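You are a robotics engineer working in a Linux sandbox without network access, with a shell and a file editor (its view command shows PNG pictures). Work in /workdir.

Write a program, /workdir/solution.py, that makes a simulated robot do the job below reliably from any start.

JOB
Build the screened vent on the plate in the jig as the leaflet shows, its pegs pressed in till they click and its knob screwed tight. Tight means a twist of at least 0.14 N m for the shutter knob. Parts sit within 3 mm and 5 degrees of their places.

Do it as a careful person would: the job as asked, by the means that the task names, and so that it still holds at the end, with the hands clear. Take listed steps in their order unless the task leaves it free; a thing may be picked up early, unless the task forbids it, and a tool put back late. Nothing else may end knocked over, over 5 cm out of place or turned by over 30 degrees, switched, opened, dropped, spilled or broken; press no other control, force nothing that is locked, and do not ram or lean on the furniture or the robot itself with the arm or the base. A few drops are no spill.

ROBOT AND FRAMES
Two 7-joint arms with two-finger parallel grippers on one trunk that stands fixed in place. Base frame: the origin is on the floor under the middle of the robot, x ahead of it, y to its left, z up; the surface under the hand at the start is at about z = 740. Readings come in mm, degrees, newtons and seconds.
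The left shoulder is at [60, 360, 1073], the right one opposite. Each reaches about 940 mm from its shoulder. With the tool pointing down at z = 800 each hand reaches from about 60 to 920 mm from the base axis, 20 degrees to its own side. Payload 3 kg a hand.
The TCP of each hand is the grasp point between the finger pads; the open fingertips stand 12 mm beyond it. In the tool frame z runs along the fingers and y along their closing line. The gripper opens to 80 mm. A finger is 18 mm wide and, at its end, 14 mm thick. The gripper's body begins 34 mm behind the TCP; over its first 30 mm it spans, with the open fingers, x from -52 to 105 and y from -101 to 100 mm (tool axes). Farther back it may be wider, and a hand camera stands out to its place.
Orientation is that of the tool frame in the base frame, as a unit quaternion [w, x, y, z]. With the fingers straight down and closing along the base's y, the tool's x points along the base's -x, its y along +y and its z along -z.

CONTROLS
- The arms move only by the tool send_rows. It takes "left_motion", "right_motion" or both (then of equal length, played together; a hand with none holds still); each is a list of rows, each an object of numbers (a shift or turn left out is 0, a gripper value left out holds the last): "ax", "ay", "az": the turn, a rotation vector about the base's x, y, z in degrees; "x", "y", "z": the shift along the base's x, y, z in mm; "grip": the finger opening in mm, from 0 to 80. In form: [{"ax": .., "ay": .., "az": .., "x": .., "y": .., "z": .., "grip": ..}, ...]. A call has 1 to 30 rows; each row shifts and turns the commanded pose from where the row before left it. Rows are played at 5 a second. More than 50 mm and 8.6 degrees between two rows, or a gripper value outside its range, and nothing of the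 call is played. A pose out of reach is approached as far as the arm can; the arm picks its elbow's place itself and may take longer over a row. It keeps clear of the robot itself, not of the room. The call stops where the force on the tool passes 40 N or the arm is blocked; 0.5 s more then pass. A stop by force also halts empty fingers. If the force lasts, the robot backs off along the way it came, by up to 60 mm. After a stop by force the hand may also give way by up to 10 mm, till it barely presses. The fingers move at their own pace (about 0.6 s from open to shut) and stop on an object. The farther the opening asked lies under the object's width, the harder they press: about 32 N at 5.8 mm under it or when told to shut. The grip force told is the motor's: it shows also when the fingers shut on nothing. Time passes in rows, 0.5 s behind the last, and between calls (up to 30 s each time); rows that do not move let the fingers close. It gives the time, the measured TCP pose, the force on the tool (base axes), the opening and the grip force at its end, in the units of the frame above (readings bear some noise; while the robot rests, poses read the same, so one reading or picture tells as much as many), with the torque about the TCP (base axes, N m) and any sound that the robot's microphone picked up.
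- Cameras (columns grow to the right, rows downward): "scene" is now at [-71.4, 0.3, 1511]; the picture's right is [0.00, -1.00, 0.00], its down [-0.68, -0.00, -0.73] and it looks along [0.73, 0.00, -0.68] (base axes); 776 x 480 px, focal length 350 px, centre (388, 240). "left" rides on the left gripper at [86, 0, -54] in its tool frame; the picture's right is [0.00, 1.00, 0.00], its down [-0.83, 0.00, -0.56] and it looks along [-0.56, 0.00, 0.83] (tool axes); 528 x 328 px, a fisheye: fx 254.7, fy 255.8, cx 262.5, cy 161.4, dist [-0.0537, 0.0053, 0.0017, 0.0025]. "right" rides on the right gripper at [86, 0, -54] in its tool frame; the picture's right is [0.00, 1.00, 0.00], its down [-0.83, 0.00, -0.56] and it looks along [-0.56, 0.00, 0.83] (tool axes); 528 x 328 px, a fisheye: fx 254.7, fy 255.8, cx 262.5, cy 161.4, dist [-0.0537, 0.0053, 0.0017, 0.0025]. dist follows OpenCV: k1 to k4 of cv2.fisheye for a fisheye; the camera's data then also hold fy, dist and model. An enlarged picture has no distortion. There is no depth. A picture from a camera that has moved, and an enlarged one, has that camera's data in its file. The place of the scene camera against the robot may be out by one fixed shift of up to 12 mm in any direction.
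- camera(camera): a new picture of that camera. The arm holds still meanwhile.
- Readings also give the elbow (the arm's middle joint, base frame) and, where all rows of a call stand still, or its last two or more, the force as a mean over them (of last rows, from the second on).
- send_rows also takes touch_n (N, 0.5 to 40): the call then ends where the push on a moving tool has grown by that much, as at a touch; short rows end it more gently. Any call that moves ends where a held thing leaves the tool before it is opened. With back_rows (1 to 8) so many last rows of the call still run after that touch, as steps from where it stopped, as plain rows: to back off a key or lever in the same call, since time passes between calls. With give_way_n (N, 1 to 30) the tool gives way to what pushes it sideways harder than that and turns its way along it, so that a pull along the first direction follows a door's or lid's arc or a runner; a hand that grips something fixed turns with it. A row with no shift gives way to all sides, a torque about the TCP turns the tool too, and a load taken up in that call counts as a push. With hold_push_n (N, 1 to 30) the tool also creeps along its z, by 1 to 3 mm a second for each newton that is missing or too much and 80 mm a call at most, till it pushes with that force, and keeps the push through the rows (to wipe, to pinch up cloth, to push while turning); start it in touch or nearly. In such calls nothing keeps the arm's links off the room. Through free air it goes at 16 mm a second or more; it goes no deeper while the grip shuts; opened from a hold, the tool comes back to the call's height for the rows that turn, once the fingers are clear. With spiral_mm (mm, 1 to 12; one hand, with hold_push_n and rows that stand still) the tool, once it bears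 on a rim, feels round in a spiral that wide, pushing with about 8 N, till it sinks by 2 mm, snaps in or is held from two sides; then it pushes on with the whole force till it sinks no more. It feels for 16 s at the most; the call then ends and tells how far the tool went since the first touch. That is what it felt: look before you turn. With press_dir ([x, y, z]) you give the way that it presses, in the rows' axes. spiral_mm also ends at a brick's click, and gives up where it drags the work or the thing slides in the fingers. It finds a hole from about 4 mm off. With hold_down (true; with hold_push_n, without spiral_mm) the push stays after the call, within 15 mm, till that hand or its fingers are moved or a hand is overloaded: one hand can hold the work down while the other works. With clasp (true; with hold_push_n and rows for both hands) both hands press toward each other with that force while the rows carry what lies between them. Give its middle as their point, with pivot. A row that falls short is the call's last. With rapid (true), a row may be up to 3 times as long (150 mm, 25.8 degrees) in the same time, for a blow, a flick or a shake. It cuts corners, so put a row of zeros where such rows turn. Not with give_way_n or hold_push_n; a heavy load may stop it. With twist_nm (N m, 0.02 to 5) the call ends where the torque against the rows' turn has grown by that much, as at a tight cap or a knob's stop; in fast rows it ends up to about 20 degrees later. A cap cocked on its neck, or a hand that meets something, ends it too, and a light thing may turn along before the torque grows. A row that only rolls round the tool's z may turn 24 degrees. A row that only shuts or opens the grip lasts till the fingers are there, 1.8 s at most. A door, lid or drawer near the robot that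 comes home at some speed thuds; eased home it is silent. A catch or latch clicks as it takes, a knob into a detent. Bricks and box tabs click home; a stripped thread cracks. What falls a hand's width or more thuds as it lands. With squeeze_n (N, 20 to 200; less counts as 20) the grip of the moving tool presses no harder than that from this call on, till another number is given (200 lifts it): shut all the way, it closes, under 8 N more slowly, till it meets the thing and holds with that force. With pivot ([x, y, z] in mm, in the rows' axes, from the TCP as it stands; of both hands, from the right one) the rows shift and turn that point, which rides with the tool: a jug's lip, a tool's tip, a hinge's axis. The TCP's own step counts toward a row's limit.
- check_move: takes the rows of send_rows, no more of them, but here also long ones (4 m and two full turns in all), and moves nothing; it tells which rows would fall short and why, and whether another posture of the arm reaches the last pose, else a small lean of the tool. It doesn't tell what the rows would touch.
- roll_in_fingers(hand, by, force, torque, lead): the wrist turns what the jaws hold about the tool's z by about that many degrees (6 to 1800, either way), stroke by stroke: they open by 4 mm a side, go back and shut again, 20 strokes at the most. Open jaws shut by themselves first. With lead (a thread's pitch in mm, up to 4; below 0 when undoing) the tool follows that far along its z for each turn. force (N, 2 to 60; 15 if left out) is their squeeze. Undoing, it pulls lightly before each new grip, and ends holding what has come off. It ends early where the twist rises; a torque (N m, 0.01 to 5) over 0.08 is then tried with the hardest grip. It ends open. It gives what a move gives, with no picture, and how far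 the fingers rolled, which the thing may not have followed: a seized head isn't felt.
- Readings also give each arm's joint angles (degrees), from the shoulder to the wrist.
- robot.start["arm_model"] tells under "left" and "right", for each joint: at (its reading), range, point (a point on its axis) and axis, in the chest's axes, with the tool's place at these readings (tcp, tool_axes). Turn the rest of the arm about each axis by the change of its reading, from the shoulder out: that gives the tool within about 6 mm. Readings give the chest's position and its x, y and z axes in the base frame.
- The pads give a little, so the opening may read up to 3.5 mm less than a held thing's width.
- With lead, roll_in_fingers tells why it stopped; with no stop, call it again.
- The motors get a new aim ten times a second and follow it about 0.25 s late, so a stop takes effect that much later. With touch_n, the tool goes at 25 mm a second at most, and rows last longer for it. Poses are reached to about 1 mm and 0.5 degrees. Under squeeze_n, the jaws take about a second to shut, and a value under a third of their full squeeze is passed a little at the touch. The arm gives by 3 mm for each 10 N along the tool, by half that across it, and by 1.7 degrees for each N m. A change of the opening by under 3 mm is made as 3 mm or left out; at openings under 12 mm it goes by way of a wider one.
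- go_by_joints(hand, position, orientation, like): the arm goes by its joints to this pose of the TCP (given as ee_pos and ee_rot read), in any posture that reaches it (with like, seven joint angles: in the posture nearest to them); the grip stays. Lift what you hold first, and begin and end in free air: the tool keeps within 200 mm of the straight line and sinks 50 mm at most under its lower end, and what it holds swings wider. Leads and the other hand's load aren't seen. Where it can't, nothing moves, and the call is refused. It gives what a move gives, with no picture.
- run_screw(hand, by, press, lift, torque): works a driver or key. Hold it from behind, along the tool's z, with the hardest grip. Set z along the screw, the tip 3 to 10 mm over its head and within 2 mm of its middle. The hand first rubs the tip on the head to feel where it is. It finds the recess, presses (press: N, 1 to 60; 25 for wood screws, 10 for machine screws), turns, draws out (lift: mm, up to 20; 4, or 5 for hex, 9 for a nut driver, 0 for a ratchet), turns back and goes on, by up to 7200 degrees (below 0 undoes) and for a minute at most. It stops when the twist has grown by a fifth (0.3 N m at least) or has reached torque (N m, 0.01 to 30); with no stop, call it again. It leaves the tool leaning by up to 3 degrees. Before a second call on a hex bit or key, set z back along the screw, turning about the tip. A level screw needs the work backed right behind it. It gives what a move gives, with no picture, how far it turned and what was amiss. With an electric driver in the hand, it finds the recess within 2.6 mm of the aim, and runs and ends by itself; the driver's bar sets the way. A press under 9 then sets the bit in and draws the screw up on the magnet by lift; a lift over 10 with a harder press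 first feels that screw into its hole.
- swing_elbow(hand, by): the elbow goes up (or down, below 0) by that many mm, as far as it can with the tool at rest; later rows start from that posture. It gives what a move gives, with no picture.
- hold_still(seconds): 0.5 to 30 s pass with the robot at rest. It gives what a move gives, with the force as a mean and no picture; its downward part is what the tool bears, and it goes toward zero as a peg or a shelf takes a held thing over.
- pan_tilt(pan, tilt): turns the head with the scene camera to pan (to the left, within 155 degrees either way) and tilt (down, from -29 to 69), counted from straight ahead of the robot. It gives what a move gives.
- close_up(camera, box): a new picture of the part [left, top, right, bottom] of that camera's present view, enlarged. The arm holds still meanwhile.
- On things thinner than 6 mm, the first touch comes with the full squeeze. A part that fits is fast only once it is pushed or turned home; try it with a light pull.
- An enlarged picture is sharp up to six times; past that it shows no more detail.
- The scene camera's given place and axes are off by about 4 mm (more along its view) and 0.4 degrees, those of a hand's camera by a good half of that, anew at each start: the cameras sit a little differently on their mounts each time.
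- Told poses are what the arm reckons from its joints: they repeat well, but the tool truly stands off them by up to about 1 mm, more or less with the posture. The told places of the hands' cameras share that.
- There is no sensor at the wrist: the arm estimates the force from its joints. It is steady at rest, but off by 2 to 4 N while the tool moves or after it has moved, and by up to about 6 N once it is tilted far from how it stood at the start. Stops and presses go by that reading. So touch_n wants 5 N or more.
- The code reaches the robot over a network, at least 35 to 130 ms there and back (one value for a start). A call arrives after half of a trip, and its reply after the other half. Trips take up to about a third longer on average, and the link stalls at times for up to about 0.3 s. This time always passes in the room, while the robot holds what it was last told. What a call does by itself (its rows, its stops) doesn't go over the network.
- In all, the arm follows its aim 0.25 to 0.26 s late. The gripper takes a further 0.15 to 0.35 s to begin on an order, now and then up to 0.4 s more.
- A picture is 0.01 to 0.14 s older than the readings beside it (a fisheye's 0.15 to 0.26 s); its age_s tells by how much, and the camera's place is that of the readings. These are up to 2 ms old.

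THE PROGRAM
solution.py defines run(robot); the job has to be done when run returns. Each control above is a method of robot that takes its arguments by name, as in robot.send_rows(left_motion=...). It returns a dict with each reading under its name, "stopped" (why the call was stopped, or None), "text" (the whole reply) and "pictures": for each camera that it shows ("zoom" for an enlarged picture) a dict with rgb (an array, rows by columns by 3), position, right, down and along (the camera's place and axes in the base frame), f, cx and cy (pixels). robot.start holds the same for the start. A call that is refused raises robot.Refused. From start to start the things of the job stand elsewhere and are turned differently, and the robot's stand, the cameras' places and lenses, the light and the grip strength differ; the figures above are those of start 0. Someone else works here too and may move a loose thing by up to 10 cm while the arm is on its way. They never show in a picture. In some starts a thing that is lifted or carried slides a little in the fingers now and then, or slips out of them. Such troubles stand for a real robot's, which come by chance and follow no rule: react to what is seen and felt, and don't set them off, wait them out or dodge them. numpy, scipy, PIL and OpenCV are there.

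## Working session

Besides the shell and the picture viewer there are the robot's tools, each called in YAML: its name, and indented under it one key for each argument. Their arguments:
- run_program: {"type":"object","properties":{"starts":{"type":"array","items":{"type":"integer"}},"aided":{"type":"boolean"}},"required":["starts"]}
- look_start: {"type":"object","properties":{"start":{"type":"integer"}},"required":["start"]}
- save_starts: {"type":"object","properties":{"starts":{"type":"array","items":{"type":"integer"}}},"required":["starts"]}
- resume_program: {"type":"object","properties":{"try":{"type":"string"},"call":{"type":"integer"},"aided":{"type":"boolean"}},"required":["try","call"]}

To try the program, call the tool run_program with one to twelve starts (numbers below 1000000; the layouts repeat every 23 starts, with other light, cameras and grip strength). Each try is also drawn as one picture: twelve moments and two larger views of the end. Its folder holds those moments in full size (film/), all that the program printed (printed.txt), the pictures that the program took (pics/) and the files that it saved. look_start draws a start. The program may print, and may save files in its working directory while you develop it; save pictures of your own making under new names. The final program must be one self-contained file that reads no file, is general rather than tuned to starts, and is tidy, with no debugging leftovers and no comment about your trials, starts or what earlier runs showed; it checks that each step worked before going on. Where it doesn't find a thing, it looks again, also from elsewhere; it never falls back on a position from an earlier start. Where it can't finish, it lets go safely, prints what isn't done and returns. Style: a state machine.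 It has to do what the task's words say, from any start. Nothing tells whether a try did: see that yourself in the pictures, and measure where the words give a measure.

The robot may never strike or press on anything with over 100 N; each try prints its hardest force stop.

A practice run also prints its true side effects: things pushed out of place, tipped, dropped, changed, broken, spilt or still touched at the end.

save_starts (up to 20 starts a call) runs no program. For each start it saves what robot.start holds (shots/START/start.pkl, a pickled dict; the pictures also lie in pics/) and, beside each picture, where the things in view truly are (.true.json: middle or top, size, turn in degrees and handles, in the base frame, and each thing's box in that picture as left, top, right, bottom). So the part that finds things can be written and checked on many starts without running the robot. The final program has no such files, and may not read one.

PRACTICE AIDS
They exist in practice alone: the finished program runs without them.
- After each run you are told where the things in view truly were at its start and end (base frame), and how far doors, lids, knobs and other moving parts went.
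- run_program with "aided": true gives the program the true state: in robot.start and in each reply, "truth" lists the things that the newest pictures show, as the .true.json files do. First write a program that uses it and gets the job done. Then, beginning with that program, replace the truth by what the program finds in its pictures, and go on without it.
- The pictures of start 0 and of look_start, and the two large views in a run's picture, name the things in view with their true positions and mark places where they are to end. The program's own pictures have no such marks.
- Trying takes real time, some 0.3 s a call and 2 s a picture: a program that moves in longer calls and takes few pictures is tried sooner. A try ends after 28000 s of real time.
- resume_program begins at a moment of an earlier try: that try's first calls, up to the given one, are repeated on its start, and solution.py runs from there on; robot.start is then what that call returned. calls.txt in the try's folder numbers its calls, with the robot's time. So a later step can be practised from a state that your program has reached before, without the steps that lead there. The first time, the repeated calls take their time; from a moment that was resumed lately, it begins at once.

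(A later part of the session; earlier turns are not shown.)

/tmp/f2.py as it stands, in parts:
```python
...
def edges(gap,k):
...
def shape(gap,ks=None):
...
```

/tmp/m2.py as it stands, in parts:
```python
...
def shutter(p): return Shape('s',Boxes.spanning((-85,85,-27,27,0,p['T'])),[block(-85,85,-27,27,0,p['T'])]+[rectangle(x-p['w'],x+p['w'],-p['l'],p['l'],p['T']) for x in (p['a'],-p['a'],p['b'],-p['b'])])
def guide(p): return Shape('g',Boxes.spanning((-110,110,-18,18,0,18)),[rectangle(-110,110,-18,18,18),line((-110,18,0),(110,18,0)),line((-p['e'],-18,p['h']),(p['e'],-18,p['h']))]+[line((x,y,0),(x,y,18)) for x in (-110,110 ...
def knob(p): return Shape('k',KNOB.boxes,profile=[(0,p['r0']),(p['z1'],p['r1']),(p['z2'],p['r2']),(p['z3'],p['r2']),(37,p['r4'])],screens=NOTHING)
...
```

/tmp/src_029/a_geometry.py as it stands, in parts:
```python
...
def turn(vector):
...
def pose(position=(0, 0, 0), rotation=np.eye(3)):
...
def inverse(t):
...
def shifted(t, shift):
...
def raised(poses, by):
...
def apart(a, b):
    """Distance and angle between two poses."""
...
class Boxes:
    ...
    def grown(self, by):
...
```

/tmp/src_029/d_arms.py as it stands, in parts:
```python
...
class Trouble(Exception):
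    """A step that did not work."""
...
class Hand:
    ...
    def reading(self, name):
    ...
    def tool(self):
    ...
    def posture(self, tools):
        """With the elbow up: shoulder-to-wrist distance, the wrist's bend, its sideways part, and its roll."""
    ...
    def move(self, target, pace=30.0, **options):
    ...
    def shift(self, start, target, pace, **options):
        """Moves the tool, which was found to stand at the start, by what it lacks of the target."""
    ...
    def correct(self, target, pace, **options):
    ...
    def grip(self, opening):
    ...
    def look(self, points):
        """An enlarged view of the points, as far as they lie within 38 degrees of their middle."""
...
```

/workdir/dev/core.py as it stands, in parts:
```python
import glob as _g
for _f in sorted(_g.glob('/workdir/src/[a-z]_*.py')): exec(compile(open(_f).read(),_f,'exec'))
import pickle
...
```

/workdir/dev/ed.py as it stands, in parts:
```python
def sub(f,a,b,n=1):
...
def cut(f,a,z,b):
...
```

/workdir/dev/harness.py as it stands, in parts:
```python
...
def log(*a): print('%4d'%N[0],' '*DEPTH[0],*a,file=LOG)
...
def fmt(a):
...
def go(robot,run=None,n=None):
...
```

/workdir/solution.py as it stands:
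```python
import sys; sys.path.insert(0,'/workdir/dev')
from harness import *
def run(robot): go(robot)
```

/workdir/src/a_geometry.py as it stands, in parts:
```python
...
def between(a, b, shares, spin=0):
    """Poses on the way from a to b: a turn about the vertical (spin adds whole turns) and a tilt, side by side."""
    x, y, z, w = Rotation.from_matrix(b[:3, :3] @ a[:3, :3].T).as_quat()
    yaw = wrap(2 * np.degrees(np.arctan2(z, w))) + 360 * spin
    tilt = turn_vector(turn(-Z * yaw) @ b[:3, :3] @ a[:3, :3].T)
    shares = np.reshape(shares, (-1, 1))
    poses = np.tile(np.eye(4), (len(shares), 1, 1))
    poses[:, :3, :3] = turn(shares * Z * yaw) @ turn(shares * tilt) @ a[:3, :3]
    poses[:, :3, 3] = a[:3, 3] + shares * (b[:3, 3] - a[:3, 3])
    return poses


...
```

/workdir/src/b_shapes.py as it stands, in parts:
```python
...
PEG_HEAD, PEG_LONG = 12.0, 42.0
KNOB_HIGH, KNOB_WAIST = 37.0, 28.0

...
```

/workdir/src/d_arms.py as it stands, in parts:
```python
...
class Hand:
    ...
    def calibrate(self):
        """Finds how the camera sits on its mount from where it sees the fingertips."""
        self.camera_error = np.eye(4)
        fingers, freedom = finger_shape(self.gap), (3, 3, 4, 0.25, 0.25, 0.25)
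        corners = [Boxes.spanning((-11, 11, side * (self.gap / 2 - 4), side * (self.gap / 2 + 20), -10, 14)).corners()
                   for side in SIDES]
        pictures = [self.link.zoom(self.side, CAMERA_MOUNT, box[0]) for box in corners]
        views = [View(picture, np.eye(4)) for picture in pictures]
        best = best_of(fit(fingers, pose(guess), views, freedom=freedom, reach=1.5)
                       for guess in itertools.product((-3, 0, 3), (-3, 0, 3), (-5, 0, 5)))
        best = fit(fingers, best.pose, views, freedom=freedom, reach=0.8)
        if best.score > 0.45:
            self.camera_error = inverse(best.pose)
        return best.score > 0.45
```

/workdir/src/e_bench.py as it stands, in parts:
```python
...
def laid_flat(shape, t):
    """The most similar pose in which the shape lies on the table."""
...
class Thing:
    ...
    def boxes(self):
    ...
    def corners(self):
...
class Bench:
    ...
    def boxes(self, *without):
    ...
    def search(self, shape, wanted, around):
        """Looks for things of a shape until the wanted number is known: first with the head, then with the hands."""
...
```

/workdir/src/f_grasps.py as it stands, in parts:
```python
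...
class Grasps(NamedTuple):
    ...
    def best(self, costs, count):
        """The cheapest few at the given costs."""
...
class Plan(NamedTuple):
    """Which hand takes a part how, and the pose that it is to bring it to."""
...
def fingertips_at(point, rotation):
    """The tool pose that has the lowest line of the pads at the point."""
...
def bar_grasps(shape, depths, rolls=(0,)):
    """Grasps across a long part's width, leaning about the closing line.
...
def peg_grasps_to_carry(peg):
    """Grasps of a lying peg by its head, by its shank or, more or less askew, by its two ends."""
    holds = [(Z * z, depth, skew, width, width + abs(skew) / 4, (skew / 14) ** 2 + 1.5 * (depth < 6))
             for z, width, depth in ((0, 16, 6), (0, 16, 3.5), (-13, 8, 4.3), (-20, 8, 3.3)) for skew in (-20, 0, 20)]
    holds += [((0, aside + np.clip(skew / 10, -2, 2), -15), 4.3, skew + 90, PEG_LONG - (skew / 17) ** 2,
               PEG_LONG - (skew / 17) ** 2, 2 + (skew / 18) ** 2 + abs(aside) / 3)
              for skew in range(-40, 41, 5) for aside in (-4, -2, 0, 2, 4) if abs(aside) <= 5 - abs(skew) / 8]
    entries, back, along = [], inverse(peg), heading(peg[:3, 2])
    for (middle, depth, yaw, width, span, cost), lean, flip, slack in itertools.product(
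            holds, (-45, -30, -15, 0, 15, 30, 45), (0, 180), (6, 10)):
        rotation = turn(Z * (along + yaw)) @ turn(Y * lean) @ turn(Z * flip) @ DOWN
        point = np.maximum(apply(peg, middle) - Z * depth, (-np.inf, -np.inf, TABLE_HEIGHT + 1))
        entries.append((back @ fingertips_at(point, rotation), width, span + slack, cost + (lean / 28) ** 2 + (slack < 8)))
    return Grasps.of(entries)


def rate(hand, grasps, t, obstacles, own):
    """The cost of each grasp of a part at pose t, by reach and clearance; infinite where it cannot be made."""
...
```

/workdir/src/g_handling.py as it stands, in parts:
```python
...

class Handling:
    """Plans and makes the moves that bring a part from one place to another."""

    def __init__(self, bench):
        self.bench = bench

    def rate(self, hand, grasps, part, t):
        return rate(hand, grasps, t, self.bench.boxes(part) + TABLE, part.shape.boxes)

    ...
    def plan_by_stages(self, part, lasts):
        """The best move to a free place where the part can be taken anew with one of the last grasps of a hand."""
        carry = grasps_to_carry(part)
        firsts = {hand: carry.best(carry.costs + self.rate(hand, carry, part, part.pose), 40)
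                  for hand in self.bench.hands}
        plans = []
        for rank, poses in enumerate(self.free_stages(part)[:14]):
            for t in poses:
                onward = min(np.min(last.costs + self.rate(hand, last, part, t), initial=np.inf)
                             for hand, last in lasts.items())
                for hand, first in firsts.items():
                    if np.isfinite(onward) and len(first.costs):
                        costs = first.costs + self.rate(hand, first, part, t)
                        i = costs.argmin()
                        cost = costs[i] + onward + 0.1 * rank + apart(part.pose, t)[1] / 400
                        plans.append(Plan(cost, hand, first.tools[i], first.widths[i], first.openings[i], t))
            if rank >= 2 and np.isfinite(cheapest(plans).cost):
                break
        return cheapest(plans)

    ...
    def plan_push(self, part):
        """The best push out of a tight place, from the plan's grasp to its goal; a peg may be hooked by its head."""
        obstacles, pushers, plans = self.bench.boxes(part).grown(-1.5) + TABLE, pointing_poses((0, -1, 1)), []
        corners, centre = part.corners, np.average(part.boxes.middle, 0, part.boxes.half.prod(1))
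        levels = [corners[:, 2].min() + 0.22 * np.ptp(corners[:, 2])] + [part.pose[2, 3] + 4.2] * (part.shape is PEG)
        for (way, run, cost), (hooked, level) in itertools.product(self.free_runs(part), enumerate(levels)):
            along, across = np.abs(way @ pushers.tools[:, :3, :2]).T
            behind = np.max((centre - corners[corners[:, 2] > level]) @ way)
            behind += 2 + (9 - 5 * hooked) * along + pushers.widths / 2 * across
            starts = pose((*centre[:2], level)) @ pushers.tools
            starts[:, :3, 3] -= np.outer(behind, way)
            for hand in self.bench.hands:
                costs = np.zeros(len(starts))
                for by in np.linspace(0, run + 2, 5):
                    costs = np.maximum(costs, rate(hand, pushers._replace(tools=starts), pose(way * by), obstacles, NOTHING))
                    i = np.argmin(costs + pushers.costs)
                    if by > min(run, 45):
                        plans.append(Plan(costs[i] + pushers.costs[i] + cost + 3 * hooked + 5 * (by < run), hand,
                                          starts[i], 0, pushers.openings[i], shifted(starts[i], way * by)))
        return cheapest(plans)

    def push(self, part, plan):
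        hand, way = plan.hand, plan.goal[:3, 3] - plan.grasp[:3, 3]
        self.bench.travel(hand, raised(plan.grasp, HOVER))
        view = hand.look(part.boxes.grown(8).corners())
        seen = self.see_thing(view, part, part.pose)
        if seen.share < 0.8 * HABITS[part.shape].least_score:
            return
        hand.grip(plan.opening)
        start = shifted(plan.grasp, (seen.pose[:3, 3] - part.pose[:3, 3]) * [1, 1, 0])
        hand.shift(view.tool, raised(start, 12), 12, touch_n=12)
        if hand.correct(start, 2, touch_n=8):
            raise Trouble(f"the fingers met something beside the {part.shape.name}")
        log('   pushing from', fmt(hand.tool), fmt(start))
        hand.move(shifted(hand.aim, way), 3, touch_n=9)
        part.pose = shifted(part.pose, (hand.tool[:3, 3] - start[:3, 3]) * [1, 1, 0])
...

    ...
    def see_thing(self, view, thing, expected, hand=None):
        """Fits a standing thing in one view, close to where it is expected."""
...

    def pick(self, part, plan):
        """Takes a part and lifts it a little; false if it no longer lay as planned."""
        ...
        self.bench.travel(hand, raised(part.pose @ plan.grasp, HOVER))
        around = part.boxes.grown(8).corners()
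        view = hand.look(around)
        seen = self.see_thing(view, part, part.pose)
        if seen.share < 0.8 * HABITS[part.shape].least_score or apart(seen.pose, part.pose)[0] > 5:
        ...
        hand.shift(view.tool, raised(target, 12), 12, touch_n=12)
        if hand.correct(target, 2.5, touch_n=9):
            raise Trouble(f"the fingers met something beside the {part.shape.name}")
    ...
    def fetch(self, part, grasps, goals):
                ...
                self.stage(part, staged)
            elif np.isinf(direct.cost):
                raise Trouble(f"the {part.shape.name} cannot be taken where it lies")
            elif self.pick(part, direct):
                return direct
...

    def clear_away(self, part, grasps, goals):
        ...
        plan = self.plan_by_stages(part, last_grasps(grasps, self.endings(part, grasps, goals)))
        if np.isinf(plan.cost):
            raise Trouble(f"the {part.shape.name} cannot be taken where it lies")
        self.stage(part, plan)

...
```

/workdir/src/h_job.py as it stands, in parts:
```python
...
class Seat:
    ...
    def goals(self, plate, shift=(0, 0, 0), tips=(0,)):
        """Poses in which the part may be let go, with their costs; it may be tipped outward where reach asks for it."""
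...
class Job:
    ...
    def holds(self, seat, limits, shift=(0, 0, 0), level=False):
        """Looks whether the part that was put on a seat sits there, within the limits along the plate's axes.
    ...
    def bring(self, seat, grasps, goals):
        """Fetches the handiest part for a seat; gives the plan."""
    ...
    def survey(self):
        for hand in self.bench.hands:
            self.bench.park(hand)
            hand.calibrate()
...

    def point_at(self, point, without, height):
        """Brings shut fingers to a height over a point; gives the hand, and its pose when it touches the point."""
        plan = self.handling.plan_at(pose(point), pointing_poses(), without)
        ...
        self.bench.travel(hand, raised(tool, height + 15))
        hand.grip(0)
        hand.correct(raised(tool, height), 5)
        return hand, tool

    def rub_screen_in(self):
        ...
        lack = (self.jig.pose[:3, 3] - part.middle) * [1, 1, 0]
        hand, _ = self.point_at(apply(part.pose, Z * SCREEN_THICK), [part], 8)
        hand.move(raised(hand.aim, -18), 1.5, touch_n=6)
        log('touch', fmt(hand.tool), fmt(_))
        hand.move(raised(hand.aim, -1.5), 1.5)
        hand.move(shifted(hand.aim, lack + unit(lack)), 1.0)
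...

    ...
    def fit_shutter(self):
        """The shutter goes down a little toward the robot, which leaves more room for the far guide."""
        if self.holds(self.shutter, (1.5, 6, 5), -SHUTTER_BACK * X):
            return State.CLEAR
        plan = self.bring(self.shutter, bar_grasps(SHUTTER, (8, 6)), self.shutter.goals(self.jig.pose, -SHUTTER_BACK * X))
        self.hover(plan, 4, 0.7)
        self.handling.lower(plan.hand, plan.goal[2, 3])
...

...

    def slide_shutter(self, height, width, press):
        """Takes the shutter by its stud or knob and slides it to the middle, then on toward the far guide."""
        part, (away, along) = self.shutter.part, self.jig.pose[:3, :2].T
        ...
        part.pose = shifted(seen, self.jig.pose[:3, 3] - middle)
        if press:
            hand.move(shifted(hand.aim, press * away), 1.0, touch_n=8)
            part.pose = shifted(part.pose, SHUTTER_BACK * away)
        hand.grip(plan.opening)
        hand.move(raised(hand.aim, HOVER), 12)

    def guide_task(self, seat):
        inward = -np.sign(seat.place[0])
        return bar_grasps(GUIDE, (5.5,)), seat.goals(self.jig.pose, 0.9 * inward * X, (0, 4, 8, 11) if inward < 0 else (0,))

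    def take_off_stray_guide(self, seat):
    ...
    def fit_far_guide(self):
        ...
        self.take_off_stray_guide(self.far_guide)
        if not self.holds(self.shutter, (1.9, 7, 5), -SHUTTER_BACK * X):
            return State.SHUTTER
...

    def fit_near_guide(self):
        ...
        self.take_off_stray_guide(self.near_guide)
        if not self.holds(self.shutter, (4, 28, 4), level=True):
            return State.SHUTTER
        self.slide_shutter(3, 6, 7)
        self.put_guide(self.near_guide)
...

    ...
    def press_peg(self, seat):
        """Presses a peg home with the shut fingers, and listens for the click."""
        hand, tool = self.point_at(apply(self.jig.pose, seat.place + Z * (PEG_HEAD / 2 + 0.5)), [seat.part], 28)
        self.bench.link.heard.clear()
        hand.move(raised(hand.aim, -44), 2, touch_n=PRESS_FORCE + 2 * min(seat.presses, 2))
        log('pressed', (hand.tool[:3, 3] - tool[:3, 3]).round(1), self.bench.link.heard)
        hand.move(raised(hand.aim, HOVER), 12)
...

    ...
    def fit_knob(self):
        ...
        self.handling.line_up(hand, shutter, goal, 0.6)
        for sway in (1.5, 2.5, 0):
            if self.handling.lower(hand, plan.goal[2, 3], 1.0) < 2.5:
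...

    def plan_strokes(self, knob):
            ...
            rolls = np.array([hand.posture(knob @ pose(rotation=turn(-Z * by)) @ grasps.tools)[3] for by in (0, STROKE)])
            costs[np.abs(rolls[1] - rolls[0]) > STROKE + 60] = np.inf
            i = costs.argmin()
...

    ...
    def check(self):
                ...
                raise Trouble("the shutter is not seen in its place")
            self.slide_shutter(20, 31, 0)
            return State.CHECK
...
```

View /tmp/a.png

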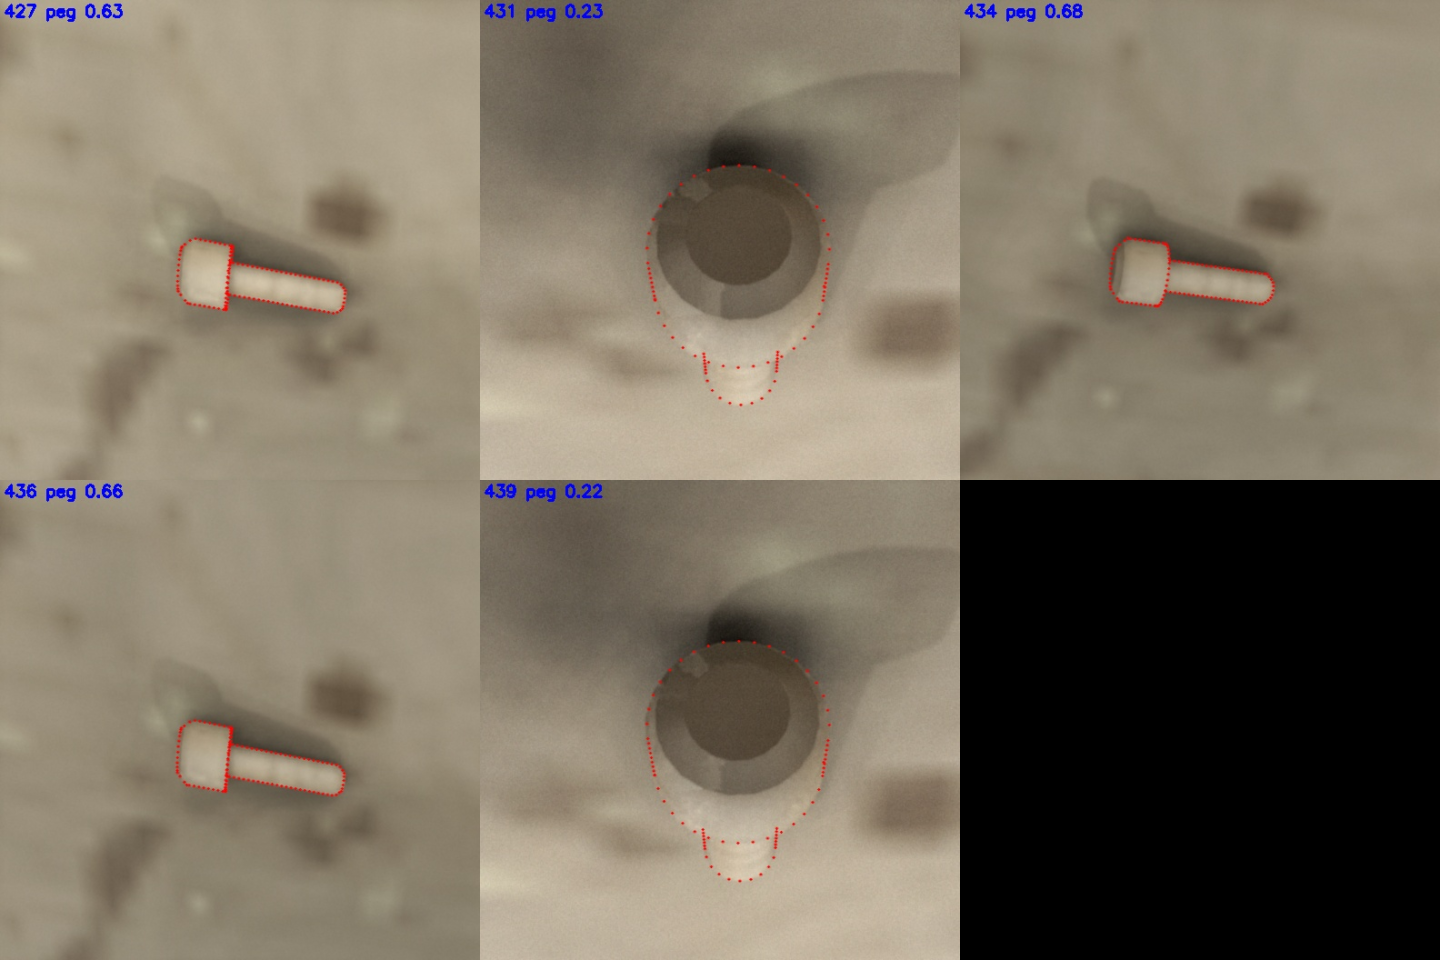

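```bash
cd /workdir && W=230 dev/lg 031_start16 100 128 | head -40; echo ......; W=200 dev/lg 031_start16 165 200 | grep -E "holds|height|lack|STATE" ; echo .....; W=220 dev/lg 031_start16 555 612 | head -60
```

```text
 0 STATE SURVEY
 103 seen Fit 0.72/0.75 <479.1 111.0 739.1 y-240.0> both Fit 0.61/0.64 <478.3 111.2 738.7 y-240.0> [480.0, 111.0, 742.0] yaw-60.0 tilt0 [740.0, 745.0]
 103 tight 0.0
 103 = plan_direct Plan 1.4 right g<-17.0 0.0 14.5 y-180.0 z[0.5, 0.0, -0.87]> op55 goal<808.4 -29.7 766.8 y-269.8> 
 103 pick screen<478.9 111.2 740.0 y-239.9> Plan 1.4 right g<-17.0 0.0 14.5 y-180.0 z[0.5, 0.0, -0.87]> op55 goal<808.4 -29.7 766.8 y-269.8>
 106 = see_thing Fit 0.81/0.84 <479.1 111.2 739.8 y-239.7> 
 108 > right 6 {'touch_n': 12} [488.7, 95.8, 766.6] F [0.9, 0.6, 1.2] T [-0.07, 0.1, 0.25] gap 55.0 
 109 > right 8 {'touch_n': 9} [488.0, 96.4, 755.7] F [2.4, -1.5, 2.6] T [0.05, 0.11, 0.3] gap 55.0 
 110 = see_thing Fit 0.65/0.79 <479.5 111.4 739.7 y-239.6> 
 111 > right 4 {'touch_n': 9} [488.0, 96.4, 755.7] F [1.2, -1.7, 5.8] T [0.06, 0.1, 0.26] gap 55.0 
 112 = see_thing Fit 0.66/0.80 <479.5 111.5 739.7 y-239.6> 
 113 > right 4 {'touch_n': 9} [488.0, 96.4, 755.7] F [-0.8, -0.3, 8.2] T [0.06, 0.14, 0.23] gap 55.0 
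 114 = see_thing Fit 0.59/0.78 <479.4 111.7 739.7 y-239.6> 
 115 > right 4 {'touch_n': 9} [488.0, 96.4, 755.6] F [-1.6, -0.8, 10.6] T [0.07, 0.16, 0.2] gap 55.0 
 116 > right 1 {} [488.9, 96.3, 755.6] F [0.7, -0.8, 0.6] T [0.02, 0.11, 0.15] gap 45.0 stops so far: 1, the hardest at 40 N | stopped in row 1 (right hand): the force on the tool passed its limit at 40 N (the readings are from af
 119 held Fit 0.60/0.72 <479.3 112.4 764.3 y-239.6> moved <0.7 -0.0 -1.4 y0.1>
 122 held Fit 0.61/0.64 <808.3 -29.3 792.1 y-269.9> moved <-0.0 -0.1 0.1 y-0.1>
 122 = see_thing Fit 0.79/0.81 <809.4 -29.1 768.1 y0.1> 
 122 lack [ 1.11 0.16 -19.16] [ 1.12 0.16 19.27]
 123 > right 8 {'touch_n': 10} [809.1, -47.6, 788.6] F [0.2, -0.8, 0.4] T [-0.08, 0.11, 0.16] gap 45.0 stops so far: 1, the hardest at 40 N
 124 held Fit 0.62/0.69 <809.1 -29.2 773.3 y-269.9> moved <-0.1 0.0 0.3 y-0.0>
 124 = see_thing Fit 0.73/0.83 <809.6 -29.3 768.3 y0.1> 
 124 lack [ 0.49 -0.07 -0.26] [0.54 0.09 0.44]
 125 > right 11 {'touch_n': 6} [810.0, -47.4, 783.2] F [0.3, -0.2, 0.3] T [-0.15, 0.12, 0.1] gap 45.0 stops so far: 1, the hardest at 40 N | stopped in row 9 (right hand): the force on the tool changed by as much as was asked; the
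 125 height 0.9
 126 let_go right 55.00
 128 STATE SCREEN
......
 0 STATE SURVEY
 166 lack [ 0.14 -0.44 -0.36] [0.48 0.56 0.66]
 167 height -0.6
 169 STATE SHUTTER
 174 holds Fit 0.61/0.61 <808.4 -29.3 765.7 y-89.8 z[0.06, -0.02, 1.0]> [1.6 0.3 4.4] plate [ 0.5 0.4 -1.1] [810.0, -30.0, 779.0] yaw-90.0 tilt0 [768.0, 790.0]
 190 lack [ 1.1 -0.24 -20.85] [ 1.26 0.3 21.07]
 192 lack [-0.23 0.61 0.07] [0.28 0.64 0.18]
 193 height -0.3
 195 STATE SHUTTER
.....
 0 STATE SURVEY
 558 = see_thing Fit 0.40/0.43 <480.1 165.9 739.9 y-0.1 z[0.01, -0.0, 1.0]> 
 560 > right 6 {'touch_n': 12} [479.5, 165.7, 783.9] F [0.9, 2.1, 0.3] T [-0.28, 0.19, 0.1] gap 42.5 stops so far: 1, the hardest at 40 N
 561 > right 8 {'touch_n': 9} [478.8, 165.1, 771.8] F [0.0, 1.8, 0.1] T [-0.3, 0.13, 0.03] gap 42.5 stops so far: 1, the hardest at 40 N
 564 held Fit 0.45/0.48 <480.6 165.7 765.7 y-0.1 z[0.01, -0.01, 1.0]> moved <0.9 -0.2 1.1 y-0.0>
 566 held Fit 0.48/0.49 <810.4 -28.4 813.0 y45.1> moved <0.2 0.1 -0.2 y0.0>
 566 = see_thing Fit 0.62/0.64 <809.0 -29.2 768.2 y-89.6> 
 566 lack [ -1.31 -0.77 -19.79] [ 1.41 0.89 19.82]
 567 > right 8 {'touch_n': 10} [807.4, -30.9, 824.1] F [0.5, 0.7, 1.0] T [-0.14, 0.08, 0.19] gap 29.8 stops so far: 1, the hardest at 40 N
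 568 held Fit 0.49/0.50 <809.0 -28.8 793.1 y45.6> moved <0.0 -0.0 0.0 y-0.0>
 568 = see_thing Fit 0.68/0.69 <810.2 -29.4 768.3 y-89.7> 
 568 lack [ 1.26 -0.76 0.25] [1.4 0.9 0.29]
 569 > right 4 {'touch_n': 10} [808.3, -32.1, 824.2] F [0.1, 0.1, 0.0] T [0.0, 0.08, 0.08] gap 29.8 stops so far: 1, the hardest at 40 N
 570 held Fit 0.51/0.53 <810.0 -29.8 793.0 y45.6> moved <-0.1 0.0 0.0 y-0.0>
 570 = see_thing Fit 0.69/0.71 <810.1 -29.4 768.4 y-89.7> 
 570 lack [0.15 0.36 0.36] [0.3 0.47 0.41]
 571 > right 18 {'touch_n': 6} [808.4, -31.9, 821.8] F [-0.7, 0.5, 0.5] T [-0.17, -0.01, 0.1] gap 29.8 stops so far: 1, the hardest at 40 N | stopped in row 8 (right hand): the force on the tool changed by as much as was
 571 height 6.1
 573 > right 16 {'touch_n': 6} [808.7, -32.1, 821.8] F [0.8, 0.6, 1.2] T [-0.29, 0.19, 0.02] gap 29.8 stops so far: 1, the hardest at 40 N | stopped in row 7 (right hand): the force on the tool changed by as much as was 
 573 height 6.1
 575 > right 15 {'touch_n': 6} [808.6, -31.9, 821.5] F [1.2, 1.1, 1.4] T [-0.07, 0.2, 0.06] gap 29.8 stops so far: 1, the hardest at 40 N | stopped in row 7 (right hand): the force on the tool changed by as much as was a
 575 height 5.8
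 576 TROUBLE the knob does not go onto the stud
 577 set_down Plan inf right gNone op36 goal<478.4 165.0 739.2 y0.2 z[0.02, -0.0, 1.0]>
 579 > right 7 {'touch_n': 12} [477.0, 165.2, 778.5] F [1.0, 1.7, 0.5] T [-0.17, 0.22, 0.15] gap 29.8 stops so far: 1, the hardest at 40 N
 580 > right 8 {'touch_n': 6} [476.7, 165.7, 771.6] F [1.0, 1.1, 0.5] T [-0.03, 0.27, 0.11] gap 29.8 stops so far: 1, the hardest at 40 N
 580 let_go right 39.80
 582 STATE KNOB
 588 seen Fit 0.60/0.61 <476.5 165.8 739.3 y0.2 z[0.02, -0.01, 1.0]> both Fit 0.55/0.56 <477.0 165.7 739.1 y0.2> [478.0, 165.0, 758.0] yaw147.0 tilt0 [740.0, 777.0]
 588 tight 0.0
 588 = plan_direct Plan 0.1 right g<-1.2 0.0 32.1 y0.0 z[0.17, 0.0, -0.98]> op43 goal<808.4 -29.7 784.5 y45.2> 
 588 pick knob<477.2 165.8 740.0 y0.2> Plan 0.1 right g<-1.2 0.0 32.1 y0.0 z[0.17, 0.0, -0.98]> op43 goal<808.4 -29.7 784.5 y45.2>
 592 = see_thing Fit 0.46/0.48 <478.3 165.9 739.9 y0.2> 
 594 > right 6 {'touch_n': 12} [477.5, 165.6, 784.0] F [1.0, 1.5, 0.3] T [-0.32, 0.18, 0.02] gap 42.8 stops so far: 1, the hardest at 40 N
 595 > right 8 {'touch_n': 9} [476.5, 165.6, 772.2] F [1.0, -0.1, 0.2] T [-0.01, 0.26, 0.15] gap 42.8 stops so far: 1, the hardest at 40 N
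 598 held Fit 0.45/0.48 <478.7 166.0 765.7 y0.3> moved <1.1 -0.1 0.8 y-0.0>
 600 held Fit 0.46/0.47 <810.1 -30.0 813.2 y44.7 z[-0.0, -0.01, 1.0]> moved <0.1 0.1 -0.1 y0.0>
 600 = see_thing Fit 0.21/0.20 <809.9 -29.1 768.0 y-89.8> 
 600 lack [ -0.13 0.97 -20.16] [ 0.33 1.29 20.3 ]
 601 > right 9 {'touch_n': 10} [808.4, -30.7, 824.3] F [1.7, 0.3, 1.2] T [-0.18, 0.14, 0.16] gap 29.8 stops so far: 1, the hardest at 40 N
 602 held Fit 0.50/0.52 <809.7 -28.8 793.1 y45.7> moved <-0.2 -0.0 0.0 y0.0>
 602 = see_thing Fit 0.61/0.63 <810.1 -25.3 768.1 y-89.9> 
 602 lack [ 0.45 3.46 -0.04] [0.66 3.67 0.09]
 603 > right 4 {'touch_n': 10} [808.4, -28.0, 823.7] F [1.3, -0.3, 2.2] T [-0.17, 0.17, 0.2] gap 29.8 stops so far: 1, the hardest at 40 N
 604 held Fit 0.49/0.51 <809.6 -26.1 792.6 y45.2> moved <0.1 -0.0 -0.0 y-0.0>
 604 = see_thing Fit 0.60/0.63 <809.9 -25.1 768.2 y-89.8> 
 604 lack [0.32 0.95 0.55] [0.35 1.01 0.61]
 605 > right 4 {'touch_n': 10} [809.2, -27.8, 824.1] F [0.7, 1.0, 0.8] T [-0.04, 0.09, 0.11] gap 29.8 stops so far: 1, the hardest at 40 N
 606 held Fit 0.48/0.50 <810.9 -25.4 792.7 y45.2 z[-0.0, -0.01, 1.0]> moved <-0.0 0.0 0.0 y-0.0>
 606 = see_thing Fit 0.62/0.65 <810.2 -25.4 768.2 y-89.8> 
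 606 lack [-0.64 0.08 0.54] [0.68 0.21 0.67]
 607 > right 4 {'touch_n': 10} [808.3, -27.6, 824.4] F [0.2, 0.7, 0.4] T [-0.19, -0.08, -0.02] gap 29.8 stops so far: 1, the hardest at 40 N
 608 > right 18 {'touch_n': 6} [808.4, -27.3, 822.0] F [0.1, 0.9, 1.4] T [-0.21, 0.05, 0.14] gap 29.8 stops so far: 1, the hardest at 40 N | stopped in row 8 (right hand): the force on the tool changed by as much as was 
 608 height 6.1
 610 > right 12 {'touch_n': 6} [809.0, -27.2, 816.1] F [0.4, 0.7, 1.7] T [-0.1, 0.19, 0.2] gap 29.8 stops so far: 1, the hardest at 40 N | stopped in row 10 (right hand): the force on the tool changed by as much as was a
 610 height 0.2
 610 let_go right
 612 STATE KNOB
```

```bash
cd /workdir && for d in runs/02[6-9]* runs/03*; do echo -n "$(basename $d): "; awk '$2=="STATE"{s=$3} $2=="height"{ if (s!=p) printf " | %s ",s; p=s; printf "%s ",$3 } END{print ""}' $d/log.txt; done; cat dev/ed.py
```

```text
026_start0:  | FAR_GUIDE 0.7  | NEAR_GUIDE 1.5  | PEGS 1.0 -1.3 -0.8 0.7  | KNOB 0.0 
027_start0: 
028_start1:  | SCREEN 1.9  | SHUTTER -1.6 -1.4  | FAR_GUIDE 0.7  | NEAR_GUIDE 0.7  | PEGS 13.7 12.6 0.1 -0.1 -0.8 -0.3  | KNOB 5.0 -0.8 
028_start2:  | SCREEN 2.2  | SHUTTER 0.5  | FAR_GUIDE 2.3  | NEAR_GUIDE 0.8  | PEGS 6.8 -3.1 -1.7 -2.1  | KNOB 6.3 6.3 1.5 
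028_start3:  | SCREEN 1.7  | SHUTTER 5.8  | FAR_GUIDE 1.4  | NEAR_GUIDE 1.7  | PEGS 10.4 -1.1 -0.2 0.1 
028_start4:  | SCREEN -0.2  | SHUTTER -0.9  | FAR_GUIDE 10.3 0.8  | NEAR_GUIDE 1.8  | PEGS 0.6 0.2 -0.4 0.6  | KNOB 5.7 0.2 
029_start3:  | SCREEN 3.3  | SHUTTER 5.5 -0.9  | FAR_GUIDE 1.0  | NEAR_GUIDE 1.7  | PEGS -0.9 12.1 1.7 11.9 11.9 -0.1 0.3  | KNOB 5.7 0.0 
029_start5:  | SCREEN 1.0  | SHUTTER -0.6  | FAR_GUIDE 5.6 1.4  | NEAR_GUIDE 1.6  | PEGS -0.5 1.3 14.8 14.4 13.9 11.9 2.1 2.0  | KNOB 5.9 6.0 0.3 
029_start6:  | SCREEN 0.5  | SHUTTER -0.4  | FAR_GUIDE 1.7 
029_start7:  | SCREEN 3.5  | SHUTTER -0.7 
029_start8:  | SCREEN 1.5  | SHUTTER -0.8  | FAR_GUIDE 1.2  | NEAR_GUIDE 1.2  | PEGS -0.0 -1.5 11.2 -0.7 0.4  | KNOB 0.1 
029_start9:  | SCREEN 3.2  | SHUTTER -0.7  | FAR_GUIDE 2.2 
030_start10:  | SCREEN -1.4  | SHUTTER -0.7  | FAR_GUIDE 1.3  | NEAR_GUIDE 1.5  | PEGS 0.9 -1.3 -0.5 -1.4  | KNOB 6.1 6.3 1.1 
030_start11:  | SCREEN 0.7  | SHUTTER 1.4  | FAR_GUIDE 0.5  | NEAR_GUIDE 0.8  | PEGS -0.8 0.1 0.5 -0.2  | KNOB -0.4 
030_start12:  | SCREEN 2.2  | SHUTTER 1.0  | FAR_GUIDE 3.4 3.3 3.3  | SHUTTER 0.2  | FAR_GUIDE 2.1  | NEAR_GUIDE 2.4  | PEGS 1.0 9.3 -0.5 -1.3 12.0 1.3  | KNOB 7.2 7.1 1.7 
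030_start13:  | SCREEN 2.8  | SHUTTER 0.0  | FAR_GUIDE 2.2  | NEAR_GUIDE 1.9  | PEGS 14.3 13.4 -1.1 12.1 1.7 11.4 3.6 11.4 1.3  | KNOB 3.3 0.5 
030_start7:  | SCREEN 2.4  | SHUTTER -0.5  | FAR_GUIDE 0.5  | NEAR_GUIDE 1.1  | PEGS 0.2 -1.6 -1.0 -1.7  | KNOB 5.5 5.5 0.3 
030_start9:  | SCREEN 0.8  | SHUTTER -0.7  | FAR_GUIDE 2.0  | NEAR_GUIDE 1.9  | PEGS -0.5 0.5 -1.1 -1.3  | KNOB 5.9 5.9 1.1 
031_start14:  | SCREEN 2.5  | SHUTTER 1.1 
031_start15:  | SCREEN 1.5  | SHUTTER -1.1  | FAR_GUIDE 1.5  | NEAR_GUIDE 4.9 6.2 6.2 1.9  | PEGS -0.4 -0.9 -2.0 -0.3  | KNOB 5.1 0.1 
031_start16:  | SCREEN 0.9  | SHUTTER -0.6 -0.3  | FAR_GUIDE 2.2  | NEAR_GUIDE 1.5  | PEGS 12.0 -1.6 10.2 -1.2 -2.6 -1.4  | KNOB 6.1 6.1 5.8 6.1 0.2 
031_start17:  | SCREEN 2.3  | SHUTTER 0.0  | FAR_GUIDE 1.7 2.5  | NEAR_GUIDE 1.7  | PEGS -1.6 -2.5 1.2 0.2  | KNOB 6.7 6.6 1.0 
031_start18:  | SCREEN 1.3  | SHUTTER 1.1  | FAR_GUIDE 1.1  | NEAR_GUIDE 3.5  | PEGS 1.4 -2.8 -1.7 1.9  | KNOB 1.5 
031_start19:  | SCREEN 2.4  | SHUTTER 0.6  | FAR_GUIDE -0.9  | NEAR_GUIDE 1.2  | PEGS -0.1 1.9 -2.7 1.0 
def sub(f,a,b,n=1):
    f=f if '/' in f else [x for x in __import__('glob').glob('/workdir/src/%s_*.py'%f)][0]
    s=open(f).read(); assert s.count(a)>=1,(f,a); open(f,'w').write(s.replace(a,b) if n==0 else s.replace(a,b,n))
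def cut(f,a,z,b):
    "replace from the start of a up to the start of z (or the end)"
    f=f if '/' in f else [x for x in __import__('glob').glob('/workdir/src/%s_*.py'%f)][0]
    s=open(f).read(); i=s.index(a); k=s.index(z,i+1) if z else len(s); open(f,'w').write(s[:i]+b+s[k:])
```

```bash
cd /workdir && cat > /tmp/e1.py <<'EOF'
from ed import *
# (a) lenient look before the grasp
sub('g','''        seen = self.see_thing(view, part, part.pose)
        if seen.share < 0.8 * HABITS[part.shape].least_score or apart(seen.pose, part.pose)[0] > 5:
            return False
        hand.grip(plan.opening)
        part.misses += 1
''','''        seen = self.see_thing(view, part, part.pose)
        part.misses += 1
        if not still_there(part, seen):
            return False
        hand.grip(plan.opening)
''')
sub('g','''        if seen.share < 0.8 * HABITS[part.shape].least_score:
            return
''','''        if not still_there(part, seen):
            return
''')
sub('g','''class Handling:''','''def still_there(part, seen):
    """Whether a fit bears out where a part was just measured; from low down a pale peg shows few of its edges."""
    least = HABITS[part.shape].least_score * (0.45 if part.shape is PEG else 0.7)
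    return seen.share > least and apart(seen.pose, part.pose)[0] < 5


def as_tilted(part, t):
    """The pose in which a part, tilted as it is now, touches the table where it is to lie at pose t."""
    rotation = t[:3, :3] @ laid_flat(part.shape, part.pose)[:3, :3].T @ part.pose[:3, :3]
    lowest = part.shape.boxes.at(pose(rotation=rotation)).corners()[..., 2].min()
    return pose((*t[:2, 3], TABLE_HEIGHT - lowest), rotation)


class Handling:''')
cut('g','''                for hand, first in firsts.items():
                    if np.isfinite(onward)''','''            if rank >= 2''','''                for (hand, first), (extra, goal) in itertools.product(firsts.items(), ((0, t), (2, as_tilted(part, t)))):
                    if np.isfinite(onward) and len(first.costs):
                        costs = first.costs + self.rate(hand, first, part, goal)
                        i = costs.argmin()
                        cost = costs[i] + extra + onward + 0.1 * rank + apart(part.pose, t)[1] / 400
                        plans.append(Plan(cost, hand, first.tools[i], first.widths[i], first.openings[i], goal))
''')
sub('g','''            elif np.isinf(direct.cost):
                raise''','''            elif np.isinf(direct.cost):
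                part.misses += 1
                raise''')
sub('g','''        if np.isinf(plan.cost):
            raise Trouble(f"the {part.shape.name} cannot''','''        if np.isinf(plan.cost):
            part.misses += 1
            raise Trouble(f"the {part.shape.name} cannot''')
# (d)
cut('g','''        if hand.correct(target, 2.5, touch_n=9):''','''        hand.grip(0)
        if not -4''','''        unloaded = hand.reading("contact_force")[2]
        if hand.correct(target, 2.5, touch_n=9):
            raise Trouble(f"the fingers met something beside the {part.shape.name}")
        if part.shape is SCREEN:
            self.close_in(part, seen.pose, plan, unloaded)
''')
sub('g','''    def pick(self, part, plan):''','''    def close_in(self, part, seen, plan, unloaded):
        """Brings the open fingers exactly to a thin part, without bearing on what it lies on."""
        hand = plan.hand
        for _ in range(3):
            if hand.reading("contact_force")[2] > unloaded + 3.5:
                hand.move(raised(hand.aim, 1.5), 1.5, rest=1)
                return
            view = hand.look(part.boxes.grown(8).corners())
            seen = self.see_thing(view, part, seen).pose
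            lack = (seen @ plan.grasp - view.tool)[:3, 3]
            if abs(lack[2]) < 0.5 and np.linalg.norm(lack) < 1.2:
                return
            hand.shift(view.tool, shifted(view.tool, 0.8 * lack), 2, touch_n=9)

    def pick(self, part, plan):''')
sub('g','''        around = part.boxes.grown(8).corners()
        view = hand.look(around)
''','''        view = hand.look(part.boxes.grown(8).corners())
''')
sub('h','''self.holds(self.shutter, (1.5, 6, 5), -SHUTTER_BACK * X)''','''self.holds(self.shutter, (2.6, 6, 5.5), -2 * SHUTTER_BACK * X)''')
sub('h','''self.holds(self.shutter, (1.9, 7, 5), -SHUTTER_BACK * X)''','''self.holds(self.shutter, (3, 7, 5.5), -2 * SHUTTER_BACK * X)''')
sub('h','''for sway in (1.5, 2.5, 0):''','''for sway in (1.5, 2.5, 3.5, 0):''')
EOF
PYTHONPATH=dev python /tmp/e1.py; grep -h "holds" runs/03*/log.txt | awk '/790.0\]$/' | awk '{for(i=1;i<=NF;i++) if ($i=="plate") print $(i-3),$(i-2),$(i-1)}' | tr '\n' ' ' | cut -c1-1500; echo; grep -h -B0 "holds" runs/028_start3/log.txt runs/029_start3/log.txt | grep -E "y-?(89|90|269|270)" | cut -c1-200 | head -12
```

```text
[0.5 0.7 0.7] [0.6 0.4 0.6] [0.7 0.2 0.7] [0.8 0.5 0.1] [1.2 0.1 0.4] [0.8 2.6 0.3] [0.8 1.2 0.8] [1.6 0.3 4.4] [0.7 1.1 0.8] [0.9 1.1 1.2] [1.8 1.2 0.4] [0.9 8.7 1.1] [0.6 1.6 0.7] [0.8 1.2 0.7] [0.7 1.3 0.4] [1.3 1.5 0.5] [2.4 1.3 0.9] [0.8 0.7 1.2] [0.9 0.7 0.3] [1. 0.7 0.4] 0.8 0. ] [0.6 1.8 0.9] [0.2 1.2 2.1] [0.3 0.4 0.4] [0.3 0.3 0.5] [3.3 0.5 0.6] 

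 175  holds Fit 0.74/0.74 <809.8 -34.4 764.6 y-90.1 z[-0.01, 0.04, 1.0]> [ 0.2 -3.5 -0.4] [ 0.7 -3.1  5.9] [810.0, -33.0, 768.0] yaw-90.0 tilt2 [762.0, 773.0]
 188  holds Fit 0.73/0.74 <809.5 -30.6 764.3 y-89.7 z[-0.0, 0.0, 1.0]> [-0.1 -0.2  2.3] [ 0.5 -0.1  2.3] [810.0, -30.0, 765.0] yaw-90.0 tilt0 [762.0, 767.0]
 223  holds Fit 0.74/0.75 <807.7 -33.0 766.7 y-269.9 z[-0.0, -0.0, 1.0]> [-0.2 -2.3 -0.6] [ 0.1 -2.2 -0.6] [809.0, -32.0, 779.0] yaw-90.0 tilt0 [768.0, 790.0]
 267  holds Fit 0.74/0.75 <808.0 -33.6 767.0 y-269.9 z[-0.0, -0.0, 1.0]> [-0.2 -2.3 -0.5] [ 0.1 -2.2 -0.5] [809.0, -32.0, 779.0] yaw-90.0 tilt0 [768.0, 790.0]
 294  holds Fit 0.72/0.76 <848.8 -32.1 767.2 y-89.9 z[-0.0, -0.0, 1.0]> [ 0.  -0.4  0.2] [ 0.2 -0.4  0.2] [849.0, -31.0, 777.0] yaw-90.0 tilt0 [768.0, 786.0]
 334  holds Fit 0.74/0.81 <769.5 -31.2 767.9 y90.0 z[-0.0, 0.0, 1.0]> [-0.3  0.3  0.4] [-0.1  0.4  0.4] [770.0, -30.0, 777.0] yaw90.0 tilt0 [768.0, 786.0]
  97  holds Fit 0.75/0.77 <809.8 -34.6 767.1 y-90.2 z[-0.0, 0.0, 1.0]> [1.1 3.1 5.3] [811.0, -33.0, 770.0] yaw-90.0 tilt0 [768.0, 773.0]
 110  holds Fit 0.76/0.75 <809.2 -31.6 761.5 y-90.3 z[-0.0, -0.0, 1.0]> [0.7 0.4 0.3] [810.0, -31.0, 765.0] yaw-90.0 tilt0 [762.0, 767.0]
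 144  holds Fit 0.71/0.73 <806.5 -34.3 766.7 y-270.0 z[0.06, -0.01, 1.0]> [1.4 3.3 3.4] [808.0, -33.0, 779.0] yaw-90.0 tilt0 [768.0, 790.0]
 175  holds Fit 0.75/0.76 <807.4 -31.8 766.8 y89.9 z[0.05, -0.01, 1.0]> [0.8 0.8 2.7] [808.0, -31.0, 779.0] yaw-90.0 tilt0 [768.0, 790.0]
 219  holds Fit 0.69/0.70 <807.6 -31.8 766.8 y89.8 z[0.0, -0.0, 1.0]> [0.6 0.6 0.5] [808.0, -31.0, 779.0] yaw-90.0 tilt0 [768.0, 790.0]
 246  holds Fit 0.71/0.73 <848.7 -32.0 768.1 y-90.0 z[-0.0, 0.0, 1.0]> [0.  0.3 0.5] [849.0, -31.0, 777.0] yaw-90.0 tilt0 [768.0, 786.0]
```

```bash
cd /workdir && cat > /tmp/e2.py <<'EOF'
from ed import *
sub('h','''        """Brings shut fingers to a height over a point; gives the hand, and its pose when it touches the point."""''','''        """Brings shut fingers to a height over a point; gives the hand."""''')
sub('h','''        return hand, tool
''','''        return hand
''')
sub('h','''hand, _ = self.point_at(''','''hand = self.point_at(''')
sub('h','''hand, tool = self.point_at(''','''hand = self.point_at(''')
sub('h','''        log('touch', fmt(hand.tool), fmt(_))
''','')
sub('h','''log('pressed', (hand.tool[:3, 3] - tool[:3, 3]).round(1), self.bench.link.heard)''','''log('pressed', hand.tool[:3, 3].round(1), self.bench.link.heard)''')
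sub('h','''self.holds(self.shutter, (4, 28, 4), level=True):''','''self.holds(self.shutter, (10, 28, 4), level=True):''')
sub('h','''self.slide_shutter(3, 6, 7)''','''self.slide_shutter(3, 6, to_guide=True)''')
sub('h','''self.slide_shutter(20, 31, 0)''','''self.slide_shutter(20, 31)''')
sub('h','''def slide_shutter(self, height, width, press):
        """Takes the shutter by its stud or knob and slides it to the middle, then on toward the far guide."""''','''def slide_shutter(self, height, width, to_guide=False):
        """Takes the shutter by its stud or knob and slides it to the middle, and on to the far guide if asked."""''')
sub('h','''        if press:
            hand.move(shifted(hand.aim, press * away), 1.0, touch_n=8)
            part.pose = shifted(part.pose, SHUTTER_BACK * away)
''','''        if to_guide:
            lack = (middle - seen[:3, 3]) @ away
            hand.move(shifted(hand.aim, (lack + 5.5) * away), 1.0, touch_n=8)
            part.pose = shifted(part.pose, lack * away)
''')
sub('d','''            self.camera_error = inverse(best.pose)
        return best.score > 0.45''','''            self.camera_error = inverse(best.pose)
        log('calibrated', round(best.score, 2))''')
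sub('d','''"""Finds how the camera sits on its mount from where it sees the fingertips."""''','''"""Finds how the camera sits on its mount from where it sees the fingertips, if they show well enough."""''')
EOF
PYTHONPATH=dev python /tmp/e2.py
cat > dev/build.py <<'EOF'
"concatenates src into the final solution.py, without the log lines"
import glob,re,ast,sys
parts=[open(f).read().strip('\n') for f in sorted(glob.glob('/workdir/src/[a-z]_*.py'))]
s='\n\n\n'.join(parts)+'\n'
s=''.join(l for l in s.splitlines(True) if not re.match(r'\s*log\(',l))
s=re.sub(r'[ \t]+\n','\n',s); s=re.sub(r'\n{4,}','\n\n\n',s)
tree=ast.parse(s)
for i,l in enumerate(s.splitlines(),1):
    if len(l)>120: print('long',i,len(l),l.strip()[:70])
    if re.search(r'\b(log|fmt|truth)\(',l): print('DEV',i,l)
names=[n.id for n in ast.walk(tree) if isinstance(n,ast.Name) and isinstance(n.ctx,ast.Load)]+[n.attr for n in ast.walk(tree) if isinstance(n,ast.Attribute) and isinstance(n.ctx,ast.Load)]
for n in ast.walk(tree):
    if isinstance(n,(ast.FunctionDef,ast.ClassDef)) and n.name not in names and not n.name.startswith('__') and n.name!='run': print('unused',n.name)
    if isinstance(n,ast.FunctionDef):
        loads={m.id for m in ast.walk(n) if isinstance(m,ast.Name) and isinstance(m.ctx,ast.Load)}
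        for m in ast.walk(n):
            if isinstance(m,ast.Name) and isinstance(m.ctx,ast.Store) and m.id not in loads and m.id!='_': print('unused local',n.name,m.id)
        for a in n.args.args:
            if a.arg not in loads and a.arg not in('self','cls'): print('unused arg',n.name,a.arg)
for n in tree.body:
    if isinstance(n,ast.Assign):
        for m in ast.walk(n.targets[0]):
            if isinstance(m,ast.Name) and m.id not in names: print('unused const',m.id)
open(sys.argv[1] if len(sys.argv)>1 else '/workdir/solution.py','w').write(s); print(len(s.splitlines()),'lines')
EOF
cat > dev/stub <<'EOF'
#!/bin/bash
# stub ["'RUN',N"]
printf "import sys; sys.path.insert(0,'/workdir/dev')\nfrom harness import *\ndef run(robot): go(robot${1:+,$1})\n" > /workdir/solution.py
EOF
chmod +x dev/stub; python dev/build.py /tmp/sol.py
```

```text
long 1141 123 entries.append((back @ fingertips_at(point, rotation), width, span + s
long 1249 121 for (hand, first), (extra, goal) in itertools.product(firsts.items(), 
long 1289 125 costs = np.maximum(costs, rate(hand, pushers._replace(tools=starts), p
long 1670 122 plan = self.bring(self.shutter, bar_grasps(SHUTTER, (8, 6)), self.shut
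long 1726 124 return bar_grasps(GUIDE, (5.5,)), seat.goals(self.jig.pose, 0.9 * inwa
long 1821 124 costs = grasps.costs + sum(self.handling.rate(hand, grasps, self.knob.
long 1823 121 rolls = np.array([hand.posture(knob @ pose(rotation=turn(-Z * by)) @ g
unused local between x
unused local between y
unused const KNOB_WAIST
1913 lines
```

```bash
cd /workdir && cat > /tmp/e3.py <<'EOF'
from ed import *
sub('a','''    x, y, z, w = Rotation.from_matrix(b[:3, :3] @ a[:3, :3].T).as_quat()''','''    z, w = Rotation.from_matrix(b[:3, :3] @ a[:3, :3].T).as_quat()[2:]''')
sub('b','''KNOB_HIGH, KNOB_WAIST = 37.0, 28.0''','''KNOB_HIGH = 37.0''')
sub('f','''        entries.append((back @ fingertips_at(point, rotation), width, span + slack, cost + (lean / 28) ** 2 + (slack < 8)))''','''        tool = back @ fingertips_at(point, rotation)
        entries.append((tool, width, span + slack, cost + (lean / 28) ** 2 + (slack < 8)))''')
sub('g','''                for (hand, first), (extra, goal) in itertools.product(firsts.items(), ((0, t), (2, as_tilted(part, t)))):
''','''                goals = (0, t), (2, as_tilted(part, t))
                for (hand, first), (extra, goal) in itertools.product(firsts.items(), goals):
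''')
sub('g','''            for hand in self.bench.hands:
                costs = np.zeros(len(starts))''','''            sweeps = pushers._replace(tools=starts)
            for hand in self.bench.hands:
                costs = np.zeros(len(starts))''')
sub('g','''rate(hand, pushers._replace(tools=starts), pose''','''rate(hand, sweeps, pose''')
sub('h','''        plan = self.bring(self.shutter, bar_grasps(SHUTTER, (8, 6)), self.shutter.goals(self.jig.pose, -SHUTTER_BACK * X))
''','''        goals = self.shutter.goals(self.jig.pose, -SHUTTER_BACK * X)
        plan = self.bring(self.shutter, bar_grasps(SHUTTER, (8, 6)), goals)
''')
sub('h','''        return bar_grasps(GUIDE, (5.5,)), seat.goals(self.jig.pose, 0.9 * inward * X, (0, 4, 8, 11) if inward < 0 else (0,))
''','''        tips = (0, 4, 8, 11) if inward < 0 else (0,)
        return bar_grasps(GUIDE, (5.5,)), seat.goals(self.jig.pose, 0.9 * inward * X, tips)
''')
cut('h','''        for hand in self.bench.hands:
            costs = grasps.costs + sum(''','''            costs[np.abs(rolls''','''        stroke = [knob @ pose(rotation=turn(-Z * by)) for by in np.linspace(0, STROKE, 6)]
        for hand in self.bench.hands:
            costs = grasps.costs + sum(self.handling.rate(hand, grasps, self.knob.part, t) for t in stroke)
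            rolls = [hand.posture(t @ grasps.tools)[3] for t in (stroke[0], stroke[-1])]
''')
EOF
PYTHONPATH=dev python /tmp/e3.py; python dev/build.py
```

```text
1918 lines
```

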